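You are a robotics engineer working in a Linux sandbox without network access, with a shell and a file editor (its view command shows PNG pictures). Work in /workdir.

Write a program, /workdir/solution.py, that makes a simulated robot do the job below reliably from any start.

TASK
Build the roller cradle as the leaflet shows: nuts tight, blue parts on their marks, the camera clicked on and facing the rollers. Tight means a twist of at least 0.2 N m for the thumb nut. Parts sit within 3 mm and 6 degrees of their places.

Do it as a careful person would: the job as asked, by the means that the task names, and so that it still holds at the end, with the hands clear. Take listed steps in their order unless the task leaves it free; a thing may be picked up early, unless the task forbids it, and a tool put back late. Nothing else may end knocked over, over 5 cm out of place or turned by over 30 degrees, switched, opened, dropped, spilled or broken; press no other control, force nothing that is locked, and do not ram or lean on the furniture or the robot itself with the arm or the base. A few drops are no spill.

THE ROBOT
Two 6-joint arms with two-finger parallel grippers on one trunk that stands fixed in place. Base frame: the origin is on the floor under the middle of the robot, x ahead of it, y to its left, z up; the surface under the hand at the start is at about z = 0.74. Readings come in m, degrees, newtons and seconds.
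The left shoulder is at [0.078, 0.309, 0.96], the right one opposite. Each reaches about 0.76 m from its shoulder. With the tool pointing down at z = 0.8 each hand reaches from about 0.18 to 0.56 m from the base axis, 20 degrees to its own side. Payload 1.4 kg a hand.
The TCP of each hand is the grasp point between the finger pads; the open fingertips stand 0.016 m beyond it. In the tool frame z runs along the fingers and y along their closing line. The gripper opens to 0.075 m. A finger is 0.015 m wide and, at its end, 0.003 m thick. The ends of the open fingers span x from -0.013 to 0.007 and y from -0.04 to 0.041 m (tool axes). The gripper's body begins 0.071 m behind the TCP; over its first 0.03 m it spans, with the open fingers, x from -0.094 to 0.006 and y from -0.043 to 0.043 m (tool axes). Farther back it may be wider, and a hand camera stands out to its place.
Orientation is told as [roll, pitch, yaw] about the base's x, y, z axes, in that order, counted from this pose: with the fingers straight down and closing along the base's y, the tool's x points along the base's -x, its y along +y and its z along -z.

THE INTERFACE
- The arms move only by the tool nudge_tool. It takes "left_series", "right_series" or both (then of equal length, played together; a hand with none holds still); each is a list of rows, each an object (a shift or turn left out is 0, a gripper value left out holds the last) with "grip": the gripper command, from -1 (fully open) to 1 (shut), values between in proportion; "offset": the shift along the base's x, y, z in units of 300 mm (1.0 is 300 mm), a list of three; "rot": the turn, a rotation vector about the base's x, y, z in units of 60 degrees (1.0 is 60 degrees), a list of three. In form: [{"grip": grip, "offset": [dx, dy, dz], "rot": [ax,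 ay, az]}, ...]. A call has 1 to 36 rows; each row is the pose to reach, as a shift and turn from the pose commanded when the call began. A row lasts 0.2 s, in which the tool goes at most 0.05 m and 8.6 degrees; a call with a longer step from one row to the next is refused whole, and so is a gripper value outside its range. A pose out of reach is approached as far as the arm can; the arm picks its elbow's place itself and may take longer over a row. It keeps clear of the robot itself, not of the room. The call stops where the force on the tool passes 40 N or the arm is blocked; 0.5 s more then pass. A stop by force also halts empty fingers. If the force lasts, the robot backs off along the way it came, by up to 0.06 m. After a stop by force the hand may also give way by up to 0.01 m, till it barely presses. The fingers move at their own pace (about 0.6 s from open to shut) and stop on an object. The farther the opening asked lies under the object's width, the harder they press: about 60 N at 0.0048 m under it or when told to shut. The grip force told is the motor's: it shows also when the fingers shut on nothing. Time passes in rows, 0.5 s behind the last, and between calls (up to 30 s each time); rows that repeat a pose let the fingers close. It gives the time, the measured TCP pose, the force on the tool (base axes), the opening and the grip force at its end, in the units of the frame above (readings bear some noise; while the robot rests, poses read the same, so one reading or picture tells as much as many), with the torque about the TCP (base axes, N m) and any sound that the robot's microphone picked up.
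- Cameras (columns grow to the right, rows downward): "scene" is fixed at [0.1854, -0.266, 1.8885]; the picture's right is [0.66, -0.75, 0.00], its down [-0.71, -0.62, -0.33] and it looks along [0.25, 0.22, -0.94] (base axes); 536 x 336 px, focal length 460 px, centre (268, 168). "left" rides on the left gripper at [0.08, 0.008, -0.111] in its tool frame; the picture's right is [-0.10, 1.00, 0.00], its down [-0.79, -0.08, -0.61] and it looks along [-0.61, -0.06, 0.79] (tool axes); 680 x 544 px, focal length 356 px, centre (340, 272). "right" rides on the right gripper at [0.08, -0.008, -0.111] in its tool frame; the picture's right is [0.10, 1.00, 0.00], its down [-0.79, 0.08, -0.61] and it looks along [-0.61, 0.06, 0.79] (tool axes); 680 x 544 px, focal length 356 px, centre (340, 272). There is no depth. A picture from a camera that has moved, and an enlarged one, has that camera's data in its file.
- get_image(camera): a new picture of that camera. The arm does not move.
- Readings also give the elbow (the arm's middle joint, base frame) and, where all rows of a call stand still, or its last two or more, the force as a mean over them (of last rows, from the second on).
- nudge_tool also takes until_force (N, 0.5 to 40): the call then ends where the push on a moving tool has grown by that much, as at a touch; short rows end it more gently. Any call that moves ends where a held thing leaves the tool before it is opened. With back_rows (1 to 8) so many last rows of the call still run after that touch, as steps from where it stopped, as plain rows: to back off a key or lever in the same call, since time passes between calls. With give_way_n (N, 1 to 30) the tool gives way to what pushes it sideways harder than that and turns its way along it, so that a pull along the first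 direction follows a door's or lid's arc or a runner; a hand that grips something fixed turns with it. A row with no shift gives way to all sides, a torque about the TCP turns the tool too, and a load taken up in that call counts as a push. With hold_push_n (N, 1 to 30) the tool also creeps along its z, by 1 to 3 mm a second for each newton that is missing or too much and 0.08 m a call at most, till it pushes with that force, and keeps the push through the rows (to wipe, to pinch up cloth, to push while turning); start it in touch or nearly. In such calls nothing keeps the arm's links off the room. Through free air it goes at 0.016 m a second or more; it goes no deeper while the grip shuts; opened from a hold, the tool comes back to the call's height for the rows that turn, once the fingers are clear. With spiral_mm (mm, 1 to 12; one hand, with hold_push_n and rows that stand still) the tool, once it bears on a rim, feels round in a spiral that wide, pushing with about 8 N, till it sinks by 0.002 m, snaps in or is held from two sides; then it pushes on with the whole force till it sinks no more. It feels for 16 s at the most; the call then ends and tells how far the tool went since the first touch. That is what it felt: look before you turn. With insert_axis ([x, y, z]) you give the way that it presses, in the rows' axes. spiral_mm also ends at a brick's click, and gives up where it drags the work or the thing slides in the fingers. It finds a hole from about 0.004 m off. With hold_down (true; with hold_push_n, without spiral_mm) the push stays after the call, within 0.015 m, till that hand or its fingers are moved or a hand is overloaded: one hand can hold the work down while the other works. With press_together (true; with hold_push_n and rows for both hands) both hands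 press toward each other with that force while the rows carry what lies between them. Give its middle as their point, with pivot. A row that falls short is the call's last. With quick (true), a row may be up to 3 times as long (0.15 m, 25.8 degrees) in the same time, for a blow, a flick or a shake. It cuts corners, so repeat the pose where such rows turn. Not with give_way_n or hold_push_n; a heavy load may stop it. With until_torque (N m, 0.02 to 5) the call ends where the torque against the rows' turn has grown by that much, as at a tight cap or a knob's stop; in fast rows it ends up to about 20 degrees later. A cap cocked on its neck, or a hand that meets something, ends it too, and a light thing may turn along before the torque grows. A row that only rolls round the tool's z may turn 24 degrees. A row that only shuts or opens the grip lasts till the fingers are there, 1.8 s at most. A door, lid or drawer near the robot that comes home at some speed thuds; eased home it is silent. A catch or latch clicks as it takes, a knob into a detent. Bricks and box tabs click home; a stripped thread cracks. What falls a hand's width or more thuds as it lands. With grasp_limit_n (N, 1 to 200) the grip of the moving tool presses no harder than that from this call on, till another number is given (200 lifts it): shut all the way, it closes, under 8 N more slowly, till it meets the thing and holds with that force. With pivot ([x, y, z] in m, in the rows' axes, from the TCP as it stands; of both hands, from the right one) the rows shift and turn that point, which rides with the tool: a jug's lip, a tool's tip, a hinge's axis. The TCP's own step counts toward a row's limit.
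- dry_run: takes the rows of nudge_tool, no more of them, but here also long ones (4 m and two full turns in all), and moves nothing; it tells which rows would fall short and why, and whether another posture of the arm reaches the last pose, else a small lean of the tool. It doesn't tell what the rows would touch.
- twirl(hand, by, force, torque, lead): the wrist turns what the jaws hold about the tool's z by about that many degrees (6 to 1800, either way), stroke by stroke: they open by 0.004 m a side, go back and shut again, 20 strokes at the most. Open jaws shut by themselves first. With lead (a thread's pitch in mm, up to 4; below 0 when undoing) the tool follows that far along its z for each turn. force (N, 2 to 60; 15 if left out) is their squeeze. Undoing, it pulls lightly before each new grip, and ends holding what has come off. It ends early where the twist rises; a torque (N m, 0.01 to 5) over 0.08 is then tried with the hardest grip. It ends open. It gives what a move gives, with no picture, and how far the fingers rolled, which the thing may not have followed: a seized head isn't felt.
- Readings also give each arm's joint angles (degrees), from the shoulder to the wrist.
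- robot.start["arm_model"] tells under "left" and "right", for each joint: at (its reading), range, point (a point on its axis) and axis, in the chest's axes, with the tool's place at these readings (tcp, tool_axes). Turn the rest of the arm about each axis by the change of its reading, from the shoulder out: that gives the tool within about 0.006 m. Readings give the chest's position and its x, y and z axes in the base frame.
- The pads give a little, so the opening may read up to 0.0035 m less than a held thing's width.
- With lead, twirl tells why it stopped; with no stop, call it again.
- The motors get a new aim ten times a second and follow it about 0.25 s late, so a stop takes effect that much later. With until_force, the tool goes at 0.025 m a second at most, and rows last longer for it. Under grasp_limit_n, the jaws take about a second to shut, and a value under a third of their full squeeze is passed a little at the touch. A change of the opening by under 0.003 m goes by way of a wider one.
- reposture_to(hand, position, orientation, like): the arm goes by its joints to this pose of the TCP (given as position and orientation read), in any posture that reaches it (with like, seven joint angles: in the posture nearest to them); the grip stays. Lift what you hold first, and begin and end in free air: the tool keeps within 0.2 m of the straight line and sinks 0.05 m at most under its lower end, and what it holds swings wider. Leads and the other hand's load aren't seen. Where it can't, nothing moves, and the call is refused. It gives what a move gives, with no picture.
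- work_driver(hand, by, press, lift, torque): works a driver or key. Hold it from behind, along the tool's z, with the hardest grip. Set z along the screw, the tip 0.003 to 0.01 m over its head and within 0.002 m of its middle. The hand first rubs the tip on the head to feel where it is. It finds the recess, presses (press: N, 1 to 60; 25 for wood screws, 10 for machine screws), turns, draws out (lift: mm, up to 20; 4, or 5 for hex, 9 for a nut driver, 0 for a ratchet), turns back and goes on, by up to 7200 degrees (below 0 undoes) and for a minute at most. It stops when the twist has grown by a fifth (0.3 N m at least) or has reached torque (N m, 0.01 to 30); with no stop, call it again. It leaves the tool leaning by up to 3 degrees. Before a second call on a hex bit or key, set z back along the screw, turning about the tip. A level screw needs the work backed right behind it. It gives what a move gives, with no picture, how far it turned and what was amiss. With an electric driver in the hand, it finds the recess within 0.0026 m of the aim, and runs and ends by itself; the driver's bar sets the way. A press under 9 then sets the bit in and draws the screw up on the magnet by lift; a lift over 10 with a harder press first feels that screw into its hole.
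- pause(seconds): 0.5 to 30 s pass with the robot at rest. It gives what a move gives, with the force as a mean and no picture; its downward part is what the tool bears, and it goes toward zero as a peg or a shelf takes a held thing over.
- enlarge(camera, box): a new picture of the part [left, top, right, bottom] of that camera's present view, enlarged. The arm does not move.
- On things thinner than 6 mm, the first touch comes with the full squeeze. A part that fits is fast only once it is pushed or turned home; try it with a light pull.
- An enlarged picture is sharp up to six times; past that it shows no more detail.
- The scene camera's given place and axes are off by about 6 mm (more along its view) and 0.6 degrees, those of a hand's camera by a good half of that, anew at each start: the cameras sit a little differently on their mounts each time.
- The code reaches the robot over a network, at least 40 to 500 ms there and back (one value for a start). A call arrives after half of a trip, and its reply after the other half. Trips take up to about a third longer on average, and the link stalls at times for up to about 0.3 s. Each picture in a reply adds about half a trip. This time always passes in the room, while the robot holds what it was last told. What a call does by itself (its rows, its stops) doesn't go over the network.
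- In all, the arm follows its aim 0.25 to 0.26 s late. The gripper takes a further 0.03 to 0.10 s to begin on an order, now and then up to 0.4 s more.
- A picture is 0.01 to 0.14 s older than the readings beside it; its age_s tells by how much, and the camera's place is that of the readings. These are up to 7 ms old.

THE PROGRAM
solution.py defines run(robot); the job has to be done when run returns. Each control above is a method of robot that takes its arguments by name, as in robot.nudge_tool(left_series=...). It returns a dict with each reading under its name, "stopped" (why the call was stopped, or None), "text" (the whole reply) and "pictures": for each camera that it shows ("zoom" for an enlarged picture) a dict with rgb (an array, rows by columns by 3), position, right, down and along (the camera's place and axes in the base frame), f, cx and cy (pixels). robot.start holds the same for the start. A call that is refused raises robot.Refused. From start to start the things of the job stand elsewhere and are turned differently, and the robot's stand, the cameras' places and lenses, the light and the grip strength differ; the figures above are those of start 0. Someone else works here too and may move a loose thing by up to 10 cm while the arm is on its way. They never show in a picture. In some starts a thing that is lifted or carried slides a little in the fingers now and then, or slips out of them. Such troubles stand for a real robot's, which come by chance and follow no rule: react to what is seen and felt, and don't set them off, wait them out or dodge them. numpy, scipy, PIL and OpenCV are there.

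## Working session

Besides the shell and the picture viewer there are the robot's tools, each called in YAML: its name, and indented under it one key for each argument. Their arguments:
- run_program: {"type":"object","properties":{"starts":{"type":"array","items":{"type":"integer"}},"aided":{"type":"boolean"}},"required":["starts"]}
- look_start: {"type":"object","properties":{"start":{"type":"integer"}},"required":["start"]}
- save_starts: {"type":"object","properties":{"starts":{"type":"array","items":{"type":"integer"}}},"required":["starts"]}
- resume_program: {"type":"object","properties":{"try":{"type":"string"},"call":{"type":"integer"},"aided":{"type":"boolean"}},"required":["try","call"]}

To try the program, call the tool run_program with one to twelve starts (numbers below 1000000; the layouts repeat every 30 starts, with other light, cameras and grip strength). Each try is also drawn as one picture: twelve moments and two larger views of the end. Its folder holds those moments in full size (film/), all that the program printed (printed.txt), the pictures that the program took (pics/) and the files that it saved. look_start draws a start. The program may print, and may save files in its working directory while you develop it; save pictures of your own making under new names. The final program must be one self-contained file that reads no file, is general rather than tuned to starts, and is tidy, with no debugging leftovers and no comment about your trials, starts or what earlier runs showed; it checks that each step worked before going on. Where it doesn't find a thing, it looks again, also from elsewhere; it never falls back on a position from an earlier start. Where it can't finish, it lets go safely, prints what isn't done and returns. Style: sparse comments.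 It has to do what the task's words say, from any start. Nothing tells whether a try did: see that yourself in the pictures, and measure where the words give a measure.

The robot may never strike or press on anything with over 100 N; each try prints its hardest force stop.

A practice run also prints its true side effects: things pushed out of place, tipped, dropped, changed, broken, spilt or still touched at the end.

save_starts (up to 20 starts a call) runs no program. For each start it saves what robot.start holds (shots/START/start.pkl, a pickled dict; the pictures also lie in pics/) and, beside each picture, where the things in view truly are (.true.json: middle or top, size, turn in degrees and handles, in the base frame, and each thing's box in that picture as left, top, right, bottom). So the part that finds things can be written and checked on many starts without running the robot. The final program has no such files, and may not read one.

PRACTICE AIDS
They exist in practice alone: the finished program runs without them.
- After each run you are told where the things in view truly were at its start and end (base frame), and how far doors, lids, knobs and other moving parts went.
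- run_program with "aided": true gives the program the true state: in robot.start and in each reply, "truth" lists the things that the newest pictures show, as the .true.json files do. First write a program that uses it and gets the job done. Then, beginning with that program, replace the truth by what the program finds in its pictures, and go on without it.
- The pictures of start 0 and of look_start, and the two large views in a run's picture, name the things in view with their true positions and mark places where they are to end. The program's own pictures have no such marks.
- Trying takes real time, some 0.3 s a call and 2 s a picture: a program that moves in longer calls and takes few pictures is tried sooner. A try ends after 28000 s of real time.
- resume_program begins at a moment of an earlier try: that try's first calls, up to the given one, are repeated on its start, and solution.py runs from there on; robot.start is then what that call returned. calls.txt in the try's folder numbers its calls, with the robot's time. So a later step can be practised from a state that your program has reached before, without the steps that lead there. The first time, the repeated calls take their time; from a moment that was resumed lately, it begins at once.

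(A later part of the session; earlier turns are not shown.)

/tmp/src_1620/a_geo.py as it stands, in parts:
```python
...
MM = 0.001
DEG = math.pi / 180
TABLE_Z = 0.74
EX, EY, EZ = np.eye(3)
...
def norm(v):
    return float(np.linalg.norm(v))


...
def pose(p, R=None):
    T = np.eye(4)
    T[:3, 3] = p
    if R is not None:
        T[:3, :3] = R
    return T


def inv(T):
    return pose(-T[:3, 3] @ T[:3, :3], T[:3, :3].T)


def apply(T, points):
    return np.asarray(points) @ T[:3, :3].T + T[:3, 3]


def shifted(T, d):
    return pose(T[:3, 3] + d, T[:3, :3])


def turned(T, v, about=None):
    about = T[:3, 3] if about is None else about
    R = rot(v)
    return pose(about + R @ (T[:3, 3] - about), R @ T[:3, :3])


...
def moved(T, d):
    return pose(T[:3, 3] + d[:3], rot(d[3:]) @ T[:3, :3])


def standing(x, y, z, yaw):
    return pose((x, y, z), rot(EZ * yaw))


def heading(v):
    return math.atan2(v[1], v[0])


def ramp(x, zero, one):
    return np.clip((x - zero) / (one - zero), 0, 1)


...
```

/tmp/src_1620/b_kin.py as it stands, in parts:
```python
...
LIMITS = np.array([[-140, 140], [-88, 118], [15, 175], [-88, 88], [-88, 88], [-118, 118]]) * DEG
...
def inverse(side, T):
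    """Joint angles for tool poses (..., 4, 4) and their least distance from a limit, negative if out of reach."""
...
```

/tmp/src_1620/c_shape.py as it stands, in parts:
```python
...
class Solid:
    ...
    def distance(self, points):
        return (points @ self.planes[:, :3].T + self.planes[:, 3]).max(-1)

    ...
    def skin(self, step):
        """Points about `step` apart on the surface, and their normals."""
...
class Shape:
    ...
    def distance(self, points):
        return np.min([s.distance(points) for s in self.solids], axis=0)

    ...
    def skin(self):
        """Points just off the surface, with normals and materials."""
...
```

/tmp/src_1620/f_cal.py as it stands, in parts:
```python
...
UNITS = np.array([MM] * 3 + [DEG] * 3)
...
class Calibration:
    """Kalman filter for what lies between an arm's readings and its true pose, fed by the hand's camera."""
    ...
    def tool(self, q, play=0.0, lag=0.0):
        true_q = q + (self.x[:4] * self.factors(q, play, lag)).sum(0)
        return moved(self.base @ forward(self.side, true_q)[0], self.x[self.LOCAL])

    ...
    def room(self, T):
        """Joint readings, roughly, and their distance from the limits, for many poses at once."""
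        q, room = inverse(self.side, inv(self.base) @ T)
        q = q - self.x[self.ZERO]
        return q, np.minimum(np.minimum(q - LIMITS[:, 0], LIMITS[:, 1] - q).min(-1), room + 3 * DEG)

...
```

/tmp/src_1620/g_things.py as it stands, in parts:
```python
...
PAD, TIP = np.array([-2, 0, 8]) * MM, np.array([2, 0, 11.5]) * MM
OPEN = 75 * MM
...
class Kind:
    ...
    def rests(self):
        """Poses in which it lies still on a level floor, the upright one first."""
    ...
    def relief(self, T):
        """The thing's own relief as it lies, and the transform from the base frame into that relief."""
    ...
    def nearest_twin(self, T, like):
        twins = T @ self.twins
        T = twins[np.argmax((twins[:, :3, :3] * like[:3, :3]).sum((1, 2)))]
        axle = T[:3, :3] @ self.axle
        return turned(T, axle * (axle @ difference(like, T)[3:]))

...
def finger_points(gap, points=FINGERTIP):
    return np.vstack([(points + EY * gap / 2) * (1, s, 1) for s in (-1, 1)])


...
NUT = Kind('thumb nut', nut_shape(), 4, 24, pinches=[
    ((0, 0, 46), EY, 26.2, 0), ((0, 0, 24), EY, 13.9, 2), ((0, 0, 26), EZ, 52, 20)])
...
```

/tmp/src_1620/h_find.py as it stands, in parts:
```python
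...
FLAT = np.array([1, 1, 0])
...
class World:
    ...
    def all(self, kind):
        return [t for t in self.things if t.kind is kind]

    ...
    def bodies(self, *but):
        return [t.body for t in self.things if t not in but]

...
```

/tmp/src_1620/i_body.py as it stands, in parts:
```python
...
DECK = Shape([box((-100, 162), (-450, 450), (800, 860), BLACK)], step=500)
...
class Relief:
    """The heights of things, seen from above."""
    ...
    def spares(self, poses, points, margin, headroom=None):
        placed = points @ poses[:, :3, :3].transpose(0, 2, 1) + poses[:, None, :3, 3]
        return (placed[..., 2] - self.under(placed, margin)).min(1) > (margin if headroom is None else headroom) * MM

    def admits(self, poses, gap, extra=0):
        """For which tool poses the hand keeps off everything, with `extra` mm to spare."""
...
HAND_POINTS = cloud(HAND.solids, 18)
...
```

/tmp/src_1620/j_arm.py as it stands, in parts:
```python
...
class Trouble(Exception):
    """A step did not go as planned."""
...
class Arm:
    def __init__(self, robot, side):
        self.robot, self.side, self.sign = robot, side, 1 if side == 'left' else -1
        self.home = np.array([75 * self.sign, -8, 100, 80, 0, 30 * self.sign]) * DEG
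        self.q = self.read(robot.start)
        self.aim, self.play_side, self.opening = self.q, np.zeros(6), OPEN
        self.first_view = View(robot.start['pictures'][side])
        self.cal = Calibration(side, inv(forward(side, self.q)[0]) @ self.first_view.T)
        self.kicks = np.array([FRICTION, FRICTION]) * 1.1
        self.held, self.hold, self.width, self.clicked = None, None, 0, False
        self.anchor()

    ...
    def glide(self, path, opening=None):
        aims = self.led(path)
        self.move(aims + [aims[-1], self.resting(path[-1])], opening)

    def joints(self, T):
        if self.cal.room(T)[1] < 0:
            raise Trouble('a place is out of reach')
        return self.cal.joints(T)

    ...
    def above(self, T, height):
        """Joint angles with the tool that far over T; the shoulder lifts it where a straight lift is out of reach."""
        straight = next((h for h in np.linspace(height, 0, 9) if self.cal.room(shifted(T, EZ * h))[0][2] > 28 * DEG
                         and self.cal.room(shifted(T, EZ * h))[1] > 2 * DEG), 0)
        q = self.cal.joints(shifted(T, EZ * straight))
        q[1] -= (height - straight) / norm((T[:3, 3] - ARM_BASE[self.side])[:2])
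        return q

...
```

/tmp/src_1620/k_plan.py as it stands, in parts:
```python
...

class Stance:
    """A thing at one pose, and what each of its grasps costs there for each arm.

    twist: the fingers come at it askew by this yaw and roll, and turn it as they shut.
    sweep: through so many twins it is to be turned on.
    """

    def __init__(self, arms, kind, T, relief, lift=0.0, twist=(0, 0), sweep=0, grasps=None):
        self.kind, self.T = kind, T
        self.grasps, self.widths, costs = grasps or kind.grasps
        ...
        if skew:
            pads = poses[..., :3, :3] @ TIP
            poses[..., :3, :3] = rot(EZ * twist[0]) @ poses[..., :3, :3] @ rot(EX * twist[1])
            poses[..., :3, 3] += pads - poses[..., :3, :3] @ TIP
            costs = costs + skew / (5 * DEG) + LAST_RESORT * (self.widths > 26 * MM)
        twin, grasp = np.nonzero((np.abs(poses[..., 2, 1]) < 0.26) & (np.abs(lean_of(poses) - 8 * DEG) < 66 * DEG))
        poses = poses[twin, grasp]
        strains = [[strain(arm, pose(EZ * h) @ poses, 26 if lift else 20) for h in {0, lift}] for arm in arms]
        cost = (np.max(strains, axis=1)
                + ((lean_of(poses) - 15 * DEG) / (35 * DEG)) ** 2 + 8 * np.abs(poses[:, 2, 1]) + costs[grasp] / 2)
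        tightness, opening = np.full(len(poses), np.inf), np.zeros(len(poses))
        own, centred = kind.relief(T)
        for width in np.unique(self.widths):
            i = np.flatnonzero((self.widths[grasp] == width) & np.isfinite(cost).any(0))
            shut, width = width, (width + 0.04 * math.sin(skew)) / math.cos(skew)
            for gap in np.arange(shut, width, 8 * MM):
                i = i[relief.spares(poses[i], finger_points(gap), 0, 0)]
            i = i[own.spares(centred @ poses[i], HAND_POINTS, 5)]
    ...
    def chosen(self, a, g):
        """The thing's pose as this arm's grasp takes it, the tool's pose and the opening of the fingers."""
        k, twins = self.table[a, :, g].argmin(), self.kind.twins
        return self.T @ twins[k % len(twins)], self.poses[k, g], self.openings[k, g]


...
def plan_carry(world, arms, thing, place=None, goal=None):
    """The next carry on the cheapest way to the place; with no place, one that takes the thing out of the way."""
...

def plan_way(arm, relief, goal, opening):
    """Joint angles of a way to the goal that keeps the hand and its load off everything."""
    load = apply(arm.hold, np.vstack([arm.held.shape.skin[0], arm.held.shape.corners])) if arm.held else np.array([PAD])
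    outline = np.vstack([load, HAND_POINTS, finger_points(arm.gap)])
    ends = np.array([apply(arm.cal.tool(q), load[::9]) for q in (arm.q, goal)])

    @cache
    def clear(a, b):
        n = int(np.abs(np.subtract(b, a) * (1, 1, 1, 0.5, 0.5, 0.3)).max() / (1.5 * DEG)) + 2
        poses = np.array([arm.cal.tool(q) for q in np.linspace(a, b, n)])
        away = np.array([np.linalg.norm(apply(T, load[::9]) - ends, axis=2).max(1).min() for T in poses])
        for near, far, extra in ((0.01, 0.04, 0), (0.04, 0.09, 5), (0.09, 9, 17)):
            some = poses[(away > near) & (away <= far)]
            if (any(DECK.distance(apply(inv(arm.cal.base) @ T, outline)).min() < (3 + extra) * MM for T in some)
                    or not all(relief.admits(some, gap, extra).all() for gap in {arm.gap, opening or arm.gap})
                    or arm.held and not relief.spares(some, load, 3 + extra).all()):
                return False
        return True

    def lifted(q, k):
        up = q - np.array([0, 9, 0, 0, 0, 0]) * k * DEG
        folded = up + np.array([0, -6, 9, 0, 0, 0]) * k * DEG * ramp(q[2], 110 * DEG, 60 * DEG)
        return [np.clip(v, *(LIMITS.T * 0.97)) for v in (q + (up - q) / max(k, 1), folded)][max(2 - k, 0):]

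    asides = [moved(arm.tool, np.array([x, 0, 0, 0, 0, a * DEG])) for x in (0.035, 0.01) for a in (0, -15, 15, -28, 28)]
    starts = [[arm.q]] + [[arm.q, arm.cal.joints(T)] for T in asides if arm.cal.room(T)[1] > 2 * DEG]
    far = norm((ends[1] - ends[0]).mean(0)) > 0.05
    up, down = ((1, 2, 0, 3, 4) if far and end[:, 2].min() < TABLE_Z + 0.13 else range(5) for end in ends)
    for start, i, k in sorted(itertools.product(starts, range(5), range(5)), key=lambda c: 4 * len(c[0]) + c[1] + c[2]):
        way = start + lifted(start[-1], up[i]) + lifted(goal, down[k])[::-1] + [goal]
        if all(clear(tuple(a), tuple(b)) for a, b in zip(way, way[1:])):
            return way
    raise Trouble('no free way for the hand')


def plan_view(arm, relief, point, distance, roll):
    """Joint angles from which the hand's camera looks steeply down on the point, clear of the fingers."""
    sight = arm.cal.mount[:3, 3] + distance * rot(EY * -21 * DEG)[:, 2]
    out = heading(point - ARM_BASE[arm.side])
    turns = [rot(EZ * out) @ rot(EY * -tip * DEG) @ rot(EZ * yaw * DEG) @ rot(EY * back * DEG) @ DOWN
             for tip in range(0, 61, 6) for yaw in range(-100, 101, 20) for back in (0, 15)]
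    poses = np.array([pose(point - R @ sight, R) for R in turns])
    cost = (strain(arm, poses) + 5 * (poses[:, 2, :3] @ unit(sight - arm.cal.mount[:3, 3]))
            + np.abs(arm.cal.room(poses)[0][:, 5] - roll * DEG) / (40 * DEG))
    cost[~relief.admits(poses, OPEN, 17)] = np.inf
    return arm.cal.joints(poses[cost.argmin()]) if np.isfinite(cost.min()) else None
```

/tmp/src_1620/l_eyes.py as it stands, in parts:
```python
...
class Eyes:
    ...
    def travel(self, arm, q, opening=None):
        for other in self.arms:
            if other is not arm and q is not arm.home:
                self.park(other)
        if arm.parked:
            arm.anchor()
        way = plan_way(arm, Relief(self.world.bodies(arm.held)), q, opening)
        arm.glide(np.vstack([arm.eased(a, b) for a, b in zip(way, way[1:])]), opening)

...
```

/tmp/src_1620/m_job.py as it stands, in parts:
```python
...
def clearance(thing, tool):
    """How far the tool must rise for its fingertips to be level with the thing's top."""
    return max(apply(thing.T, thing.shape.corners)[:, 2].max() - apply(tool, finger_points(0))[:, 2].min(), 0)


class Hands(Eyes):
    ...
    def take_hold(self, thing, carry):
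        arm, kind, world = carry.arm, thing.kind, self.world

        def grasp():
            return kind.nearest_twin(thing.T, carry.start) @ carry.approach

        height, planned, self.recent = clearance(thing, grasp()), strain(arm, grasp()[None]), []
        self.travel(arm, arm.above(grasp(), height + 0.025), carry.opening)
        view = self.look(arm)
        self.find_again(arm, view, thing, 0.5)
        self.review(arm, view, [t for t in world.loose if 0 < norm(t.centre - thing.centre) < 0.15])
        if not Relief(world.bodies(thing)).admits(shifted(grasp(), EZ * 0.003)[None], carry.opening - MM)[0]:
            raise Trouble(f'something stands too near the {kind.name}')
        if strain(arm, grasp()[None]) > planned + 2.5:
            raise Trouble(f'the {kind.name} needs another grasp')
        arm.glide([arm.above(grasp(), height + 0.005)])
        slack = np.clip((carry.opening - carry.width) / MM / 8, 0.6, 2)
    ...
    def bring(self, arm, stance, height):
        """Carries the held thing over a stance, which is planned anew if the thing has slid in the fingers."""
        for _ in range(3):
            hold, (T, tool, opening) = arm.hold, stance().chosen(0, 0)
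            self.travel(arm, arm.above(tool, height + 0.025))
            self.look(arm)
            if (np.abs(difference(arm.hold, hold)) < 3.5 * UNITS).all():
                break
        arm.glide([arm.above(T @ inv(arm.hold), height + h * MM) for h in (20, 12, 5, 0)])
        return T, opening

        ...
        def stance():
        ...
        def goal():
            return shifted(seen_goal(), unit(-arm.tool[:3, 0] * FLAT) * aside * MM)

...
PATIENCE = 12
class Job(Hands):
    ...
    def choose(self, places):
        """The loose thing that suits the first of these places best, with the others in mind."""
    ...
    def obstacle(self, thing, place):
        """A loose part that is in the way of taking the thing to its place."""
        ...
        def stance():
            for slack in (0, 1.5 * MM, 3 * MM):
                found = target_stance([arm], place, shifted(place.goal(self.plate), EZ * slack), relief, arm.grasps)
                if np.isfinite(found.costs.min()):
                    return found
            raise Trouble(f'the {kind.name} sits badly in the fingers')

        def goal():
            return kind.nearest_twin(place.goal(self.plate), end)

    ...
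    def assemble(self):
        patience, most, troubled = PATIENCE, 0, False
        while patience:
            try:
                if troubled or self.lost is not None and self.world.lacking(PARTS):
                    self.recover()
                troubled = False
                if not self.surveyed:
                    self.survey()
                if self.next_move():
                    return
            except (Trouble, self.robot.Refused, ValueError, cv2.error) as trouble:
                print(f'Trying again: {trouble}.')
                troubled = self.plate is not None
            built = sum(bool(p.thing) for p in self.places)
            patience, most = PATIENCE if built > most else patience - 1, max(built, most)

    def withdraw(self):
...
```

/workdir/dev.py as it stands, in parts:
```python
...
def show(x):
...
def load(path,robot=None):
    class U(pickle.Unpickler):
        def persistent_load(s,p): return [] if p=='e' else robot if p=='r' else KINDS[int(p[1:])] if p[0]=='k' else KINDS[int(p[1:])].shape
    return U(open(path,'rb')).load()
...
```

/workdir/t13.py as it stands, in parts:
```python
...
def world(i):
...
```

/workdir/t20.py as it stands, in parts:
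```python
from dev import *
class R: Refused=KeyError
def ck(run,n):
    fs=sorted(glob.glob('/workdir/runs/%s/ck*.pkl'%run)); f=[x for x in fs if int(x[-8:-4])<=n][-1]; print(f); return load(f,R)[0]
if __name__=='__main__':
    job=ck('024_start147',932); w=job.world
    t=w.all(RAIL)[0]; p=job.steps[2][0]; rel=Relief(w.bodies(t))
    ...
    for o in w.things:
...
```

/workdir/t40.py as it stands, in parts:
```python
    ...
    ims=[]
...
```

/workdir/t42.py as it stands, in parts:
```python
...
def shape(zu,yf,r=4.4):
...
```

View /workdir/v/a.png

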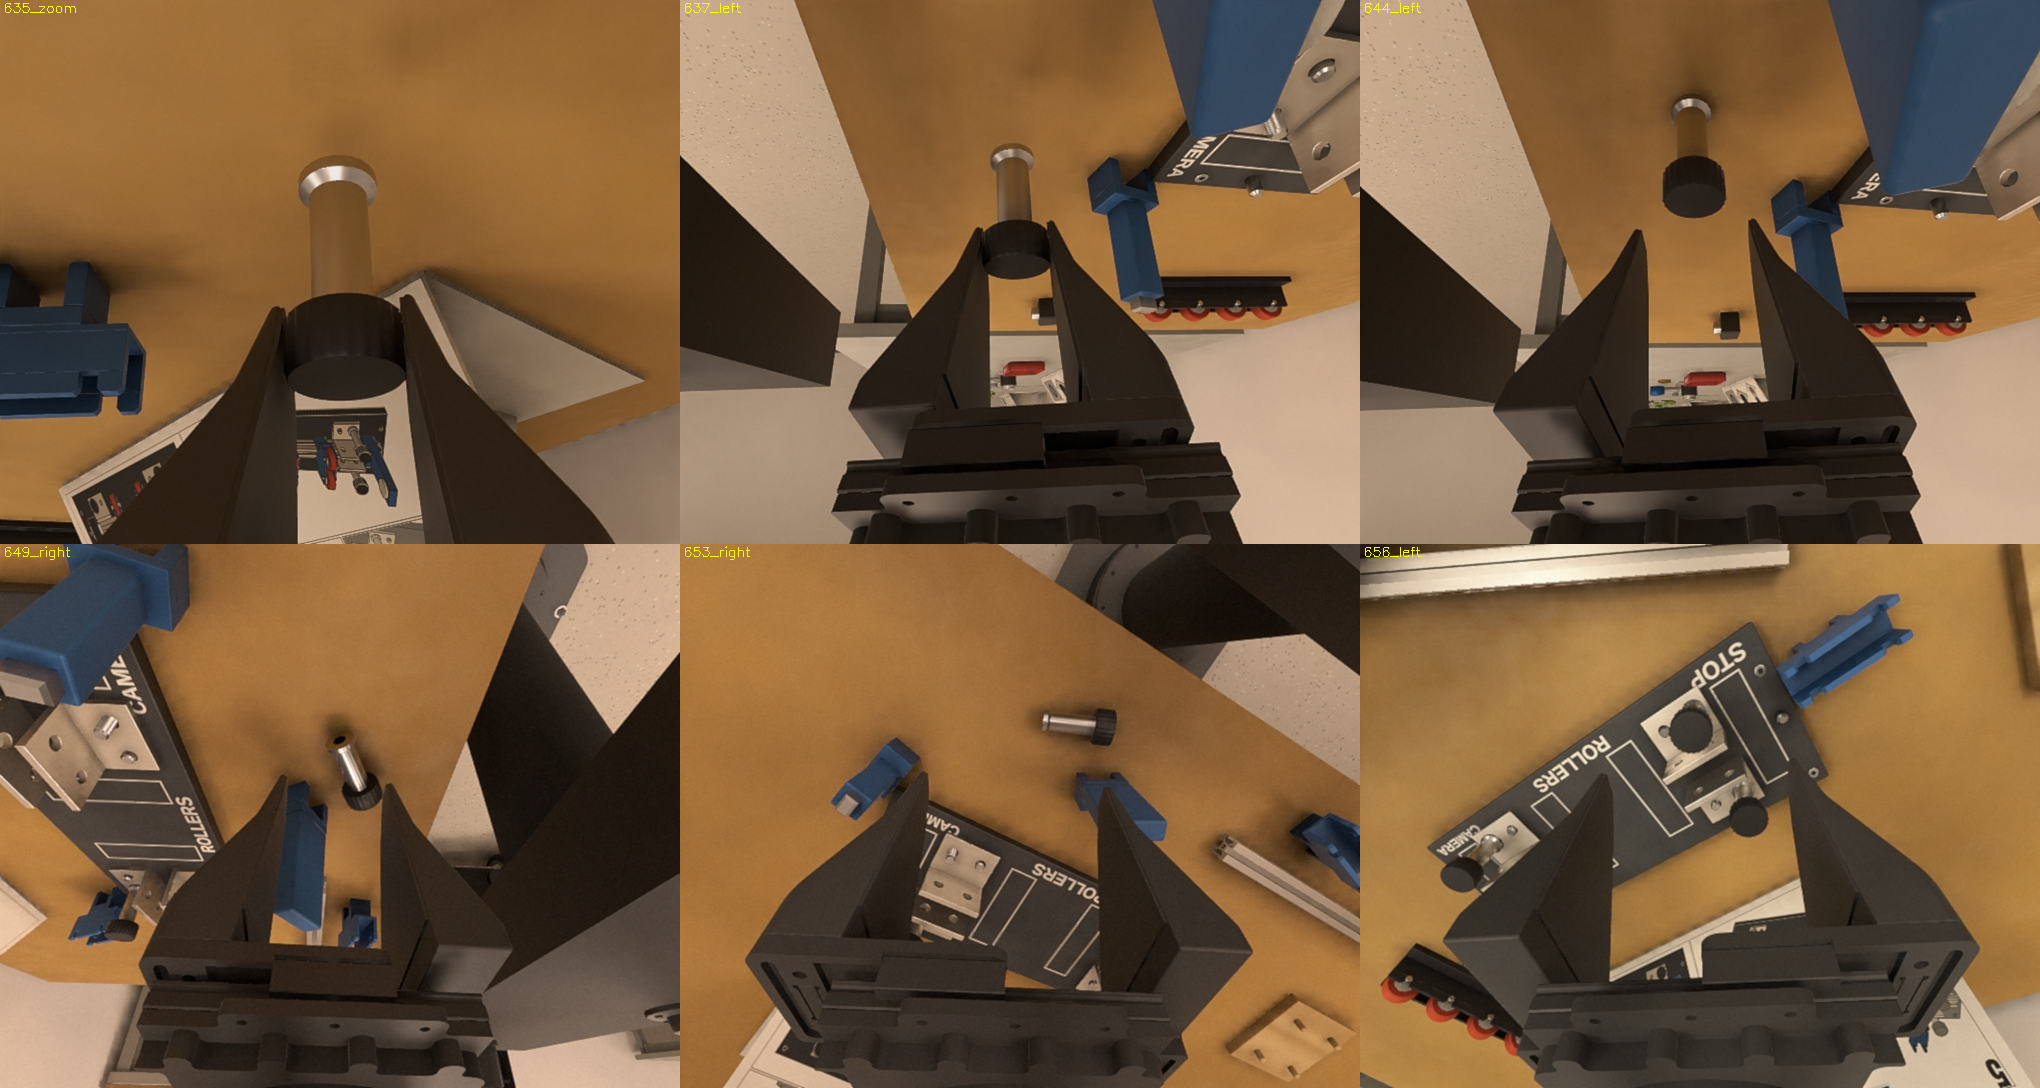

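```bash
cd /workdir; cat > t64.py <<'E'
from t40 import *
import copy,time
rng=np.random.default_rng(1)
def way(job,th,c,q0):
    arm=c.arm; arm.q=arm.aim=q0; arm.gap=OPEN
    g=th.kind.nearest_twin(th.T,c.start)@c.approach; q=arm.above(g,clearance(th,g)+.025); t=time.time()
    try: w=plan_way(arm,Relief(job.world.bodies()),q,c.opening); r='ok%d'%len(w)
    except Trouble: r='NOWAY'
    outline=np.vstack([HAND_POINTS,finger_points(OPEN)]); T=arm.cal.tool(q); rel=Relief(job.world.bodies())
    print(r,'%.1fs'%(time.time()-t),show(c),f1(q/DEG,0),'deck %.0f'%(DECK.distance(apply(inv(arm.cal.base)@T,outline)).min()*1e3),[int(rel.admits(T[None],g,e)[0]) for g in (c.opening,OPEN) for e in (0,5)])
if __name__=='__main__':
  for run,n in (('034_start215',674),('034_start215',679),('034_start213',579)):
    job=ck(run,n); w=job.world
    un=next(filter(None, ([p for p in step if not p.thing] for step in job.steps)), []); place=un[0]; th=job.choose(un); T0=th.T
    P=job.plate.T
    if th.kind is NUT:
        F=P@inv(standing(.45,-.1,P[2,3],-math.pi/2))
        T0=F@standing(.273,-.170,TABLE_Z,0)@NUT.rests[-1]; print(f1(T0[:3,2],2))
        T0=turned(T0,EZ*(115*DEG-heading(T0[:,2])),apply(T0,NUT.shape.centre))
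    for k in range(5):
        th.T=shifted(turned(T0,EZ*rng.normal()*(8 if th.kind is NUT else 1)*DEG,apply(T0,th.shape.centre)),rng.normal(size=3)*FLAT*.004)
        ob=job.obstacle(th,place)
        c=plan_carry(w,job.arms,*([ob] if ob else [th,place,place.goal(job.plate)]))
        print(show(ob or th),end=' ')
        if c: way(job,ob or th,c,c.arm.home)
E
cd /tmp/w; timeout 500 python3 /workdir/t64.py
```

```text
/workdir/runs/034_start215/ck0674.pkl
<rail [221 65 750]> ok3 0.1s <carry left 0.7 w20 o36 lean -0 to [385 -12 752]> [-44 14 134 31 -2 -107] deck 24 [1, 1, 1, 1]
<rail [219 61 750]> ok3 0.1s <carry left 1.0 w20 o36 lean -0 to [385 -12 752]> [-44 14 134 31 -2 -108] deck 22 [1, 1, 1, 1]
<rail [219 63 750]> ok3 0.1s <carry left 0.8 w20 o36 lean -0 to [385 -12 752]> [-44 14 134 31 -2 -107] deck 21 [1, 1, 1, 1]
<rail [217 61 750]> ok3 0.1s <carry left 0.7 w20 o36 lean -0 to [385 -12 752]> [-45 14 134 31 -2 -107] deck 20 [1, 1, 1, 1]
<rail [216 60 750]> ok3 0.2s <carry left 0.9 w20 o36 lean -0 to [385 -12 752]> [-45 14 134 31 -2 -108] deck 19 [1, 1, 1, 1]
/workdir/runs/034_start215/ck0679.pkl
<rail [221 66 749]> ok3 0.2s <carry left 2.5 w20 o36 lean 0 to [385 -12 752]> [-39 12 136 29 -1 -103] deck 33 [1, 1, 1, 1]
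<rail [214 60 749]> ok3 0.1s <carry left 2.5 w20 o36 lean 0 to [385 -12 752]> [-45 13 135 29 -1 -105] deck 20 [1, 1, 1, 1]
<rail [223 69 749]> ok3 0.1s <carry left 1.7 w20 o30 lean 5 to [385 -12 752]> [-42 12 135 31 4 -105] deck 33 [1, 1, 1, 1]
<rail [230 63 749]> ok3 0.1s <carry left 0.6 w20 o36 lean 0 to [385 -12 752]> [-43 14 133 30 -1 -105] deck 33 [1, 1, 1, 1]
<rail [215 62 749]> ok3 0.1s <carry left 2.8 w20 o36 lean 0 to [385 -12 752]> [-44 13 136 29 -1 -107] deck 20 [1, 1, 1, 1]
/workdir/runs/034_start213/ck0579.pkl
[-0.00 -0.00 -1.00]
<thumb nut [269 -169 766]> ok3 0.1s <carry right 6.1 w14 o30 lean -30 to [363 -481 767]> [-0 8 146 27 31 91] deck 70 [1, 1, 1, 1]
<thumb nut [272 -168 766]> ok3 0.1s <carry right 6.1 w14 o30 lean -30 to [363 -481 767]> [0 14 139 34 31 82] deck 75 [1, 1, 1, 0]
<thumb nut [275 -167 766]> ok3 0.1s <carry right 6.1 w14 o30 lean -30 to [363 -481 767]> [-0 9 145 27 31 92] deck 76 [1, 1, 1, 1]
<thumb nut [270 -165 766]> ok3 0.1s <carry right 6.1 w14 o30 lean -30 to [363 -481 767]> [1 9 146 27 31 92] deck 71 [1, 1, 1, 1]
<thumb nut [272 -173 766]> ok3 0.1s <carry right 6.1 w14 o30 lean -30 to [363 -481 767]> [-2 10 144 30 31 88] deck 73 [1, 1, 1, 1]
```

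```bash
cd /workdir; cat > t65.py <<'E'
from t64 import *
import json
def qof(arm,f):
    j=json.load(open(f)); T=pose(j['position'],np.array([j['right'],j['down'],j['along']]).T)
    return inverse(arm.side,T@inv(arm.cal.told_mount))[0]
for run,n,f,a in (('034_start215',674,'044_start245/pics/656_left',0),('034_start213',579,'044_start243/pics/653_right',1)):
    job=ck(run,n); w=job.world; q0=qof(job.arms[a],'/workdir/runs/%s.json'%f); print(f1(q0/DEG,0))
    un=next(filter(None, ([p for p in step if not p.thing] for step in job.steps)), []); place=un[0]; th=job.choose(un); T0=th.T
    P=job.plate.T
    if th.kind is NUT:
        F=P@inv(standing(.45,-.1,P[2,3],-math.pi/2))
        T0=F@standing(.273,-.170,TABLE_Z,0)@NUT.rests[1]; print(f1(T0[:3,2],2))
        T0=turned(T0,EZ*(115*DEG-heading(T0[:,2])),apply(T0,NUT.shape.centre))
    for k in range(7):
        th.T=shifted(turned(T0,EZ*rng.normal()*(8 if th.kind is NUT else 1)*DEG,apply(T0,th.shape.centre)),rng.normal(size=3)*FLAT*.005)
        ob=job.obstacle(th,place)
        c=plan_carry(w,job.arms,*([ob] if ob else [th,place,place.goal(job.plate)]))
        print(show(ob or th),end=' ')
        if c: way(job,ob or th,c,q0 if c.arm is job.arms[a] else c.arm.home)
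E
cd /tmp/w; timeout 500 python3 /workdir/t65.py
```

```text
/workdir/runs/034_start215/ck0674.pkl
[-30 38 74 75 -2 -5]
<rail [222 65 750]> ok3 0.1s <carry left 0.6 w20 o36 lean -0 to [385 -12 752]> [-43 14 134 31 -2 -107] deck 24 [1, 1, 1, 1]
<rail [220 61 750]> ok3 0.1s <carry left 1.0 w20 o36 lean -0 to [385 -12 752]> [-44 14 133 31 -2 -108] deck 22 [1, 1, 1, 1]
<rail [219 63 750]> ok3 0.1s <carry left 0.8 w20 o36 lean -0 to [385 -12 752]> [-44 14 134 31 -2 -107] deck 22 [1, 1, 1, 1]
<rail [217 61 750]> ok3 0.1s <carry left 0.7 w20 o36 lean -0 to [385 -12 752]> [-45 14 134 31 -2 -107] deck 20 [1, 1, 1, 1]
<rail [216 59 750]> ok3 0.1s <carry left 0.9 w20 o36 lean -0 to [385 -12 752]> [-45 14 134 31 -2 -108] deck 19 [1, 1, 1, 1]
<rail [216 70 750]> ok3 0.1s <carry left 0.6 w20 o36 lean -0 to [385 -12 752]> [-43 13 135 30 -2 -106] deck 19 [1, 1, 1, 1]
<rail [208 62 750]> ok3 0.1s <carry left 0.5 w20 o36 lean -0 to [385 -12 752]> [-46 13 135 31 -2 -106] deck 12 [1, 1, 1, 1]
/workdir/runs/034_start213/ck0579.pkl
[21 26 98 73 0 -1]
[-0.22 -0.97 0.09]
<thumb nut [273 -158 752]> NOWAY 2.9s <carry right 8.7 w26 o33 lean -32 to [380 -370 740]> [59 39 108 61 -20 -56] deck 13 [1, 0, 0, 0]
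<thumb nut [282 -165 752]> ok3 0.9s <carry right 5.2 w14 o24 lean -10 to [398 -351 749]> [13 14 136 31 12 83] deck 72 [1, 1, 1, 0]
<thumb nut [264 -167 752]> NOWAY 2.9s <carry right 3.9 w26 o42 lean -30 to [362 -481 749]> [7 20 139 28 31 76] deck 59 [1, 1, 0, 0]
<thumb nut [268 -169 752]> ok5 2.9s <carry right 3.3 w14 o30 lean -5 to [398 -351 749]> [17 8 142 29 6 94] deck 64 [1, 1, 1, 0]
<thumb nut [272 -168 752]> ok4 0.1s <carry right 5.1 w14 o30 lean -10 to [398 -351 749]> [12 13 137 31 12 80] deck 65 [1, 1, 1, 0]
<thumb nut [276 -167 752]> ok3 0.8s <carry right 5.1 w14 o30 lean -10 to [398 -351 749]> [12 15 134 33 12 75] deck 65 [1, 1, 0, 0]
<thumb nut [269 -164 752]> NOWAY 2.7s <carry right 5.7 w14 o24 lean -15 to [398 -351 749]> [12 17 134 34 16 72] deck 67 [1, 1, 0, 0]
```

```bash
cd /workdir; grep -H "out of reach" runs/03[1-9]*/log.txt runs/04*/log.txt | cut -c1-330 | head -12; ls runs/044_start245/pics/*.png | tail -4; cat > t66.py <<'E'
from t64 import *
import json
def qof(arm,f):
    j=json.load(open(f)); T=pose(j['position'],np.array([j['right'],j['down'],j['along']]).T)
    return inverse(arm.side,T@inv(arm.cal.told_mount))[0]
job=ck('034_start215',679); w=job.world; q0=qof(job.arms[0],'/workdir/runs/044_start245/pics/656_left.json')
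print([show(t) for t in w.things if not t.built])
un=job.steps[2]; place=un[0]; th=job.choose(un); T0=th.T; x0=[a.cal.x.copy() for a in job.arms]
for k in range(30):
    for a,x in zip(job.arms,x0):
        a.cal.x=rng.normal(size=(7,6))*Calibration.SPREAD; a.cal.x[4]=x[4]+rng.normal(size=6)*Calibration.SPREAD[4]*.4
    th.T=shifted(T0,rng.normal(size=3)*FLAT*.003)
    ob=job.obstacle(th,place)
    c=plan_carry(w,job.arms,*([ob] if ob else [th,place,place.goal(job.plate)]))
    print(show(ob or th),end=' ')
    if c: way(job,ob or th,c,q0 if c.arm is job.arms[0] else c.arm.home)
E
cd /tmp/w; timeout 500 python3 /workdir/t66.py | cut -c1-400
```

```text
runs/044_start245/pics/636_zoom.png
runs/044_start245/pics/639_zoom.png
runs/044_start245/pics/648_zoom.png
runs/044_start245/pics/656_left.png
/workdir/runs/034_start215/ck0679.pkl
['<plate [385 -12 754]>', '<leaflet [621 -37 869]>', '<board [418 366 752]>', '<rack [500 -329 757]>', '<roller [571 -311 770]>', '<roller [523 -323 771]>', '<roller [474 -335 770]>', '<roller [425 -346 771]>', '<saddle [399 476 767]>', '<saddle [362 194 767]>', '<end stop [210 235 790]>', '<camera post [332 -431 788]>', '<rail [222 61 749]>', '<camera [197 -292 755]>']
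<rail [222 61 749]> ok3 0.2s <carry right 0.6 w20 o36 lean 0 to [385 -12 752]> [66 46 79 55 -2 6] deck 16 [1, 1, 1, 1]
<rail [217 64 749]> ok3 0.1s <carry left 3.0 w20 o30 lean -5 to [385 -12 752]> [-42 14 137 28 -6 -104] deck 16 [1, 1, 1, 1]
<rail [222 62 749]> ok3 0.1s <carry left 0.6 w20 o36 lean 0 to [385 -12 752]> [-44 15 133 26 2 -106] deck 27 [1, 1, 1, 1]
<rail [221 60 749]> ok3 0.1s <carry right 2.3 w20 o30 lean -5 to [385 -12 752]> [66 46 81 58 -1 5] deck 10 [1, 1, 1, 1]
<rail [225 62 749]> ok3 0.2s <carry right 2.3 w20 o30 lean -5 to [385 -12 752]> [65 47 80 57 -1 2] deck 12 [1, 1, 1, 1]
<rail [221 60 749]> ok4 0.2s <carry right 2.3 w20 o30 lean -5 to [385 -12 752]> [66 49 77 57 2 5] deck 4 [1, 1, 1, 1]
<rail [219 64 749]> ok3 0.1s <carry right 1.7 w20 o30 lean 5 to [385 -12 752]> [66 44 81 52 1 7] deck 21 [1, 1, 1, 1]
<rail [227 57 749]> ok3 0.1s <carry left 2.8 w20 o36 lean 25 to [385 -12 752]> [-43 14 135 27 -23 76] deck 29 [1, 1, 1, 1]
<rail [220 68 749]> ok3 0.1s <carry left 2.3 w20 o30 lean -5 to [385 -12 752]> [-44 12 135 29 -3 -104] deck 11 [1, 1, 1, 1]
<rail [219 58 749]> ok3 0.1s <carry right 0.6 w20 o36 lean 0 to [385 -12 752]> [66 45 80 56 -1 4] deck 23 [1, 1, 1, 1]
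<rail [227 58 749]> ok3 0.2s <carry right 0.6 w20 o36 lean 0 to [385 -12 752]> [65 48 78 59 -1 7] deck 29 [1, 1, 1, 1]
<rail [219 67 749]> ok3 0.1s <carry left 4.7 w20 o36 lean 30 to [385 -12 752]> [-35 12 140 27 -31 85] deck 34 [1, 1, 1, 1]
<rail [218 54 749]> ok3 0.2s <carry right 3.0 w20 o30 lean -5 to [385 -12 752]> [65 52 72 62 2 4] deck 16 [1, 1, 1, 1]
<rail [221 57 749]> ok3 0.1s <carry left 3.1 w20 o36 lean 30 to [385 -12 752]> [-40 12 139 23 -29 76] deck 27 [1, 1, 1, 1]
<rail [222 60 749]> ok3 0.1s <carry right 2.4 w20 o36 lean 0 to [385 -12 752]> [64 55 71 63 2 4] deck 35 [1, 1, 1, 1]
<rail [223 61 749]> ok3 0.1s <carry left 2.3 w20 o30 lean -5 to [385 -12 752]> [-44 14 134 30 -5 -105] deck 18 [1, 1, 1, 1]
<rail [225 63 749]> ok3 0.2s <carry right 3.0 w20 o30 lean -5 to [385 -12 752]> [65 53 70 62 -1 5] deck 21 [1, 1, 1, 1]
<rail [219 64 749]> ok3 0.1s <carry left 2.5 w20 o36 lean 0 to [385 -12 752]> [-44 13 136 30 -2 -106] deck 24 [1, 1, 1, 1]
<rail [228 64 749]> ok3 0.1s <carry left 0.6 w20 o36 lean 0 to [385 -12 752]> [-43 13 134 27 -0 -105] deck 30 [1, 1, 1, 1]
<rail [218 65 749]> ok3 0.1s <carry left 4.4 w20 o36 lean -5 to [385 -12 752]> [-41 12 137 30 -5 -102] deck 22 [1, 1, 1, 1]
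<rail [222 63 749]> ok3 0.1s <carry right 2.3 w20 o30 lean -5 to [385 -12 752]> [65 47 78 57 -1 4] deck 14 [1, 1, 1, 1]
<rail [218 57 749]> ok3 0.2s <carry right 2.5 w20 o36 lean 0 to [385 -12 752]> [66 48 81 57 -1 6] deck 22 [1, 1, 1, 1]
<rail [214 62 749]> ok3 0.2s <carry right 0.6 w20 o36 lean 0 to [385 -12 752]> [65 45 84 55 -1 6] deck 11 [1, 1, 1, 1]
<rail [218 66 749]> ok3 0.2s <carry right 0.6 w20 o36 lean 0 to [385 -12 752]> [66 46 77 57 -1 6] deck 17 [1, 1, 1, 1]
<rail [220 64 749]> ok3 0.1s <carry left 3.1 w20 o36 lean 30 to [385 -12 752]> [-38 13 138 26 -30 81] deck 29 [1, 1, 1, 1]
<rail [225 60 749]> ok3 0.2s <carry right 2.3 w20 o30 lean -5 to [385 -12 752]> [65 47 77 58 2 4] deck 16 [1, 1, 1, 1]
<rail [223 56 749]> ok3 0.1s <carry left 2.5 w20 o36 lean 30 to [385 -12 752]> [-43 14 134 25 -29 73] deck 24 [1, 1, 1, 1]
<rail [221 55 749]> ok3 0.1s <carry left 2.8 w20 o36 lean 25 to [385 -12 752]> [-42 14 137 24 -25 75] deck 27 [1, 1, 1, 1]
<rail [219 63 749]> ok3 0.2s <carry right 3.0 w20 o30 lean -5 to [385 -12 752]> [67 52 69 60 -1 7] deck 16 [1, 1, 1, 1]
<rail [224 53 749]> ok3 0.2s <carry right 2.3 w20 o30 lean -5 to [385 -12 752]> [64 47 80 55 -1 3] deck 21 [1, 1, 1, 1]
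```

```bash
cd /workdir; ./edit <<'E'
sub('src/k_plan.py',('def plan_way(arm, relief, goal, opening):','def plan_view('),'''def plan_way(arm, relief, goal, opening):
    """Joint angles of a way to the goal that keeps the hand and its load off everything, widely if it can."""
    load = apply(arm.hold, np.vstack([arm.held.shape.skin[0], arm.held.shape.corners])) if arm.held else np.array([PAD])
    ends = np.array([apply(arm.cal.tool(q), load[::9]) for q in (arm.q, goal)])

    @cache
    def clear(a, b, gap, margins):
        n = int(np.abs(np.subtract(b, a) * (1, 1, 1, 0.5, 0.5, 0.3)).max() / (1.5 * DEG)) + 2
        poses = np.array([arm.cal.tool(q) for q in np.linspace(a, b, n)])
        away = np.array([np.linalg.norm(apply(T, load[::9]) - ends, axis=2).max(1).min() for T in poses])
        outline = np.vstack([load, HAND_POINTS, finger_points(gap)])
        for near, far, extra in zip((0.01, 0.04, 0.09), (0.04, 0.09, 9), margins):
            some = poses[(away > near) & (away <= far)]
            if (any(DECK.distance(apply(inv(arm.cal.base) @ T, outline)).min() < (3 + extra) * MM for T in some)
                    or not relief.admits(some, gap, extra).all()
                    or arm.held and not relief.spares(some, load, 3 + extra).all()):
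                return False
        return True

    def free(way, gap, margins):
        return all(clear(tuple(a), tuple(b), gap, margins) for a, b in zip(way, way[1:]))

    def lifted(q, k):
        up = q - np.array([0, 9, 0, 0, 0, 0]) * k * DEG
        folded = up + np.array([0, -6, 9, 0, 0, 0]) * k * DEG * ramp(q[2], 110 * DEG, 60 * DEG)
        return [np.clip(v, *(LIMITS.T * 0.97)) for v in (q + (up - q) / max(k, 1), folded)][max(2 - k, 0):]

    def ways_up(q, end):
        steps = [np.array([x, 0, 0, 0, 0, a * DEG]) for x in (0.035, 0.01) for a in (0, -15, 15, -28, 28)]
        asides = [moved(arm.cal.tool(q), step) for step in steps]
        starts = [[q]] + [[q, arm.cal.joints(T)] for T in asides if arm.cal.room(T)[1] > 2 * DEG]
        low = norm((ends[1] - ends[0]).mean(0)) > 0.05 and end[:, 2].min() < TABLE_Z + 0.13
        return [(4 * len(start) + cost, start + lifted(start[-1], k))
                for start in starts for cost, k in enumerate((1, 2, 0, 3, 4) if low else range(5))]

    pairs = sorted(itertools.product(*map(ways_up, (arm.q, goal), ends)), key=lambda pair: pair[0][0] + pair[1][0])
    for margins, ((_, out), (_, back)) in itertools.product([(0, 5, 17), (0, 2, 7)], pairs[:600]):
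        if free(back, opening, margins) and free(out + back[-1:], arm.gap, margins) and free(
                out + back[-1:], opening, margins):
            return out + back[::-1]
    raise Trouble('no free way for the hand')


''',
'''class Stance:
''','''def reluctance(arm, poses):
    """A cost for tool poses like those that have been tried twice or more without getting on."""
    tries = sum(((np.linalg.norm((poses - T)[:, :3, 3], axis=1) < 0.025) & ((poses * T)[:, :3, :3].sum((1, 2)) > 2.88)
                 for T in arm.tries), np.zeros(len(poses)))
    return 5 * np.maximum(tries - 1, 0)


class Stance:
''',
'''        cost = (np.max(strains, axis=1)
''','''        cost = (np.max(strains, axis=1) + [reluctance(arm, poses) for arm in arms]
''')
sub('src/j_arm.py','''        self.held, self.hold, self.width, self.clicked = None, None, 0, False
''','''        self.held, self.hold, self.width, self.clicked, self.tries = None, None, 0, False, []
''')
sub('src/l_eyes.py','''q, opening)
        arm.glide(np.vstack''','''q, opening or arm.gap)
        arm.glide(np.vstack''')
sub('src/m_job.py','''        self.travel(arm, arm.above(grasp(), height + 0.025), carry.opening)
''','''        arm.tries.append(grasp())
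        self.travel(arm, arm.above(grasp(), height + 0.025), carry.opening)
''','''        for _ in range(3):
            hold, (T, tool, opening) = arm.hold, stance().chosen(0, 0)
''','''        for k in range(3):
            hold, (T, tool, opening) = arm.hold, stance().chosen(0, 0)
            arm.tries += [tool] * (k == 0)
''','''            built = sum(bool(p.thing) for p in self.places)
            patience, most = PATIENCE if built > most else patience - 1, max(built, most)
''','''            patience, built = patience - 1, sum(bool(p.thing) for p in self.places)
            if built > most:
                patience, most = PATIENCE, built
                for arm in self.arms:
                    arm.tries.clear()
''')
E
grep -n "def plan_view" -B4 src/k_plan.py; grep -n "^import\|^from" dev.py; echo "Arm.tries=[]" >> dev.py; tail -25 dev.py; python3 lint.py; cd /tmp/w; timeout 500 python3 /workdir/t65.py
```

```text
250-            return out + back[::-1]
251-    raise Trouble('no free way for the hand')
252-
253-
254:def plan_view(arm, relief, point, distance, roll):
2:import sys, os, io, time, pickle, traceback, functools, resource
4:import lib
5:from lib import *
    if not any(p.tried for p in job.places): log('world',*['%s%.0f/%.0f'%(show(t),t.score*100,t.doubt) for t in job.world.things],'lack',[k.name for k in job.world.lacking(KINDS[:-1])])
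    checkpoint()
    if sum(bool(p.thing) for p in job.places)>=S.upto: raise Enough()
    return _nm(job)
Job.next_move=nmv; S.upto=99
_fill=Place.fill
def fill(p,t):
    _fill(p,t); P=S.job.plate; log('BUILT',show(p),f1(difference(inv(P.T)@t.T,inv(P.T)@p.kind.nearest_twin(p.mark(P),t.T))/UNITS))
Place.fill=fill
lib.print=lambda *a: (log('PRINT',*a), 'again' in a[0] or print(*a))
def full(job,x=None):
    job.assemble(); job.withdraw()
def main(robot,fn,ck=None):
    r=Rob(robot); t0=time.time()
    try:
        if ck: S.job,extra=load(glob.glob('/workdir/runs/'+ck)[0],r); S.n=int(ck[-8:-4])
        else:
            if 'left' not in r.start['pictures']: r.start['pictures']={s:robot.get_image(camera=s)['pictures'][s] for s in ('left','right')}
            S.job,extra=Job(r),None
            for a in S.job.arms: a.first_view.rgb=np.zeros(a.first_view.rgb.shape[:2]+(0,),np.uint8)
        fn(S.job,extra)
    except (Exception,Enough): log(traceback.format_exc()); print(traceback.format_exc().strip().split('\n')[-1][:100])
    print(S.troubles,end=' ')
    print('calls',S.n,'pics',S.pic,'t %.0f real %.0f cpu %.0f'%(S.t,time.time()-t0,time.process_time()),'MB',resource.getrusage(0).ru_maxrss//1024)
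Arm.tries=[]
always given plan_carry place
always given plan_carry goal
always given send opening
unused ['run']
longest [119, 119, 119, 120, 120, 120, 120, 120, 120, 120, 120, 120] over120 0
/workdir/runs/034_start215/ck0674.pkl
[-30 38 74 75 -2 -5]
<rail [222 65 750]> ok3 0.1s <carry left 0.6 w20 o36 lean -0 to [385 -12 752]> [-43 14 134 31 -2 -107] deck 24 [1, 1, 1, 1]
<rail [220 61 750]> ok3 0.1s <carry left 1.0 w20 o36 lean -0 to [385 -12 752]> [-44 14 133 31 -2 -108] deck 22 [1, 1, 1, 1]
<rail [219 63 750]> ok3 0.1s <carry left 0.8 w20 o36 lean -0 to [385 -12 752]> [-44 14 134 31 -2 -107] deck 22 [1, 1, 1, 1]
<rail [217 61 750]> ok3 0.1s <carry left 0.7 w20 o36 lean -0 to [385 -12 752]> [-45 14 134 31 -2 -107] deck 20 [1, 1, 1, 1]
<rail [216 59 750]> ok3 0.1s <carry left 0.9 w20 o36 lean -0 to [385 -12 752]> [-45 14 134 31 -2 -108] deck 19 [1, 1, 1, 1]
<rail [216 70 750]> ok3 0.1s <carry left 0.6 w20 o36 lean -0 to [385 -12 752]> [-43 13 135 30 -2 -106] deck 19 [1, 1, 1, 1]
<rail [208 62 750]> ok3 0.1s <carry left 0.5 w20 o36 lean -0 to [385 -12 752]> [-46 13 135 31 -2 -106] deck 12 [1, 1, 1, 1]
/workdir/runs/034_start213/ck0579.pkl
[21 26 98 73 0 -1]
[-0.22 -0.97 0.09]
<thumb nut [273 -158 752]> NOWAY 1.1s <carry right 8.7 w26 o33 lean -32 to [380 -370 740]> [59 39 108 61 -20 -56] deck 13 [1, 0, 0, 0]
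<thumb nut [282 -165 752]> ok4 0.1s <carry right 5.2 w14 o24 lean -10 to [398 -351 749]> [13 14 136 31 12 83] deck 72 [1, 1, 1, 0]
<thumb nut [264 -167 752]> NOWAY 1.3s <carry right 3.9 w26 o42 lean -30 to [362 -481 749]> [7 20 139 28 31 76] deck 59 [1, 1, 0, 0]
<thumb nut [268 -169 752]> ok4 0.1s <carry right 3.3 w14 o30 lean -5 to [398 -351 749]> [17 8 142 29 6 94] deck 64 [1, 1, 1, 0]
<thumb nut [272 -168 752]> ok4 0.1s <carry right 5.1 w14 o30 lean -10 to [398 -351 749]> [12 13 137 31 12 80] deck 65 [1, 1, 1, 0]
<thumb nut [276 -167 752]> ok4 0.1s <carry right 5.1 w14 o30 lean -10 to [398 -351 749]> [12 15 134 33 12 75] deck 65 [1, 1, 0, 0]
<thumb nut [269 -164 752]> ok4 0.1s <carry right 5.7 w14 o24 lean -15 to [398 -351 749]> [12 17 134 34 16 72] deck 67 [1, 1, 0, 0]
```

```bash
cd /workdir; ./edit <<'E'
sub('src/k_plan.py','''        steps = [np.array([x, 0, 0, 0, 0, a * DEG]) for x in (0.035, 0.01) for a in (0, -15, 15, -28, 28)]
        asides = [moved(arm.cal.tool(q), step) for step in steps]
''','''        asides = [moved(arm.cal.tool(q), (x, 0, z, 0, 0, yaw) * UNITS)
                  for x, z in ((35, 0), (10, 0), (0, 55)) for yaw in (0, -15, 15, -28, 28)]
''',
('''    for margins, ((_, out)''','''    raise Trouble('no free way'''),'''    for margins, ((_, out), (_, back)) in itertools.product([(0, 5, 17), (0, 2, 7)], pairs[:2000]):
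        if free(back, opening, margins) and all(free(out + back[-1:], gap, margins) for gap in {arm.gap, opening}):
            return out + back[::-1]
''')
E
sed -n '/^def plan_way/,/^def plan_view/p' src/k_plan.py | tail -22; cd /tmp/w; timeout 500 python3 /workdir/t65.py | tail -7; timeout 400 python3 /workdir/t66.py | awk '{print $5}' | sort | uniq -c
```

```text
    def lifted(q, k):
        up = q - np.array([0, 9, 0, 0, 0, 0]) * k * DEG
        folded = up + np.array([0, -6, 9, 0, 0, 0]) * k * DEG * ramp(q[2], 110 * DEG, 60 * DEG)
        return [np.clip(v, *(LIMITS.T * 0.97)) for v in (q + (up - q) / max(k, 1), folded)][max(2 - k, 0):]

    def ways_up(q, end):
        asides = [moved(arm.cal.tool(q), (x, 0, z, 0, 0, yaw) * UNITS)
                  for x, z in ((35, 0), (10, 0), (0, 55)) for yaw in (0, -15, 15, -28, 28)]
        starts = [[q]] + [[q, arm.cal.joints(T)] for T in asides if arm.cal.room(T)[1] > 2 * DEG]
        low = norm((ends[1] - ends[0]).mean(0)) > 0.05 and end[:, 2].min() < TABLE_Z + 0.13
        return [(4 * len(start) + cost, start + lifted(start[-1], k))
                for start in starts for cost, k in enumerate((1, 2, 0, 3, 4) if low else range(5))]

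    pairs = sorted(itertools.product(*map(ways_up, (arm.q, goal), ends)), key=lambda pair: pair[0][0] + pair[1][0])
    for margins, ((_, out), (_, back)) in itertools.product([(0, 5, 17), (0, 2, 7)], pairs[:2000]):
        if free(back, opening, margins) and all(free(out + back[-1:], gap, margins) for gap in {arm.gap, opening}):
            return out + back[::-1]
    raise Trouble('no free way for the hand')


def plan_view(arm, relief, point, distance, roll):
<thumb nut [273 -158 752]> ok4 0.2s <carry right 8.7 w26 o33 lean -32 to [380 -370 740]> [59 39 108 61 -20 -56] deck 13 [1, 0, 0, 0]
<thumb nut [282 -165 752]> ok4 0.1s <carry right 5.2 w14 o24 lean -10 to [398 -351 749]> [13 14 136 31 12 83] deck 72 [1, 1, 1, 0]
<thumb nut [264 -167 752]> ok4 0.2s <carry right 3.9 w26 o42 lean -30 to [362 -481 749]> [7 20 139 28 31 76] deck 59 [1, 1, 0, 0]
<thumb nut [268 -169 752]> ok4 0.2s <carry right 3.3 w14 o30 lean -5 to [398 -351 749]> [17 8 142 29 6 94] deck 64 [1, 1, 1, 0]
<thumb nut [272 -168 752]> ok4 0.1s <carry right 5.1 w14 o30 lean -10 to [398 -351 749]> [12 13 137 31 12 80] deck 65 [1, 1, 1, 0]
<thumb nut [276 -167 752]> ok4 0.1s <carry right 5.1 w14 o30 lean -10 to [398 -351 749]> [12 15 134 33 12 75] deck 65 [1, 1, 0, 0]
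<thumb nut [269 -164 752]> ok4 0.1s <carry right 5.7 w14 o24 lean -15 to [398 -351 749]> [12 17 134 34 16 72] deck 67 [1, 1, 0, 0]
      1 
      1 '<leaflet
     29 ok3
      1 ok4
```

```bash
cd /workdir; sed -i 's/(0, 2, 7)\], pairs/(0, 1, 12)], pairs/' src/k_plan.py; sed -i '$ d' dev.py; ./stub.sh "" 9 9; cat solution.py
```

```text
import sys; sys.path.insert(0,'/workdir')
from dev import *
S.limit=9; S.upto=9
def run(robot): main(robot,full)
```

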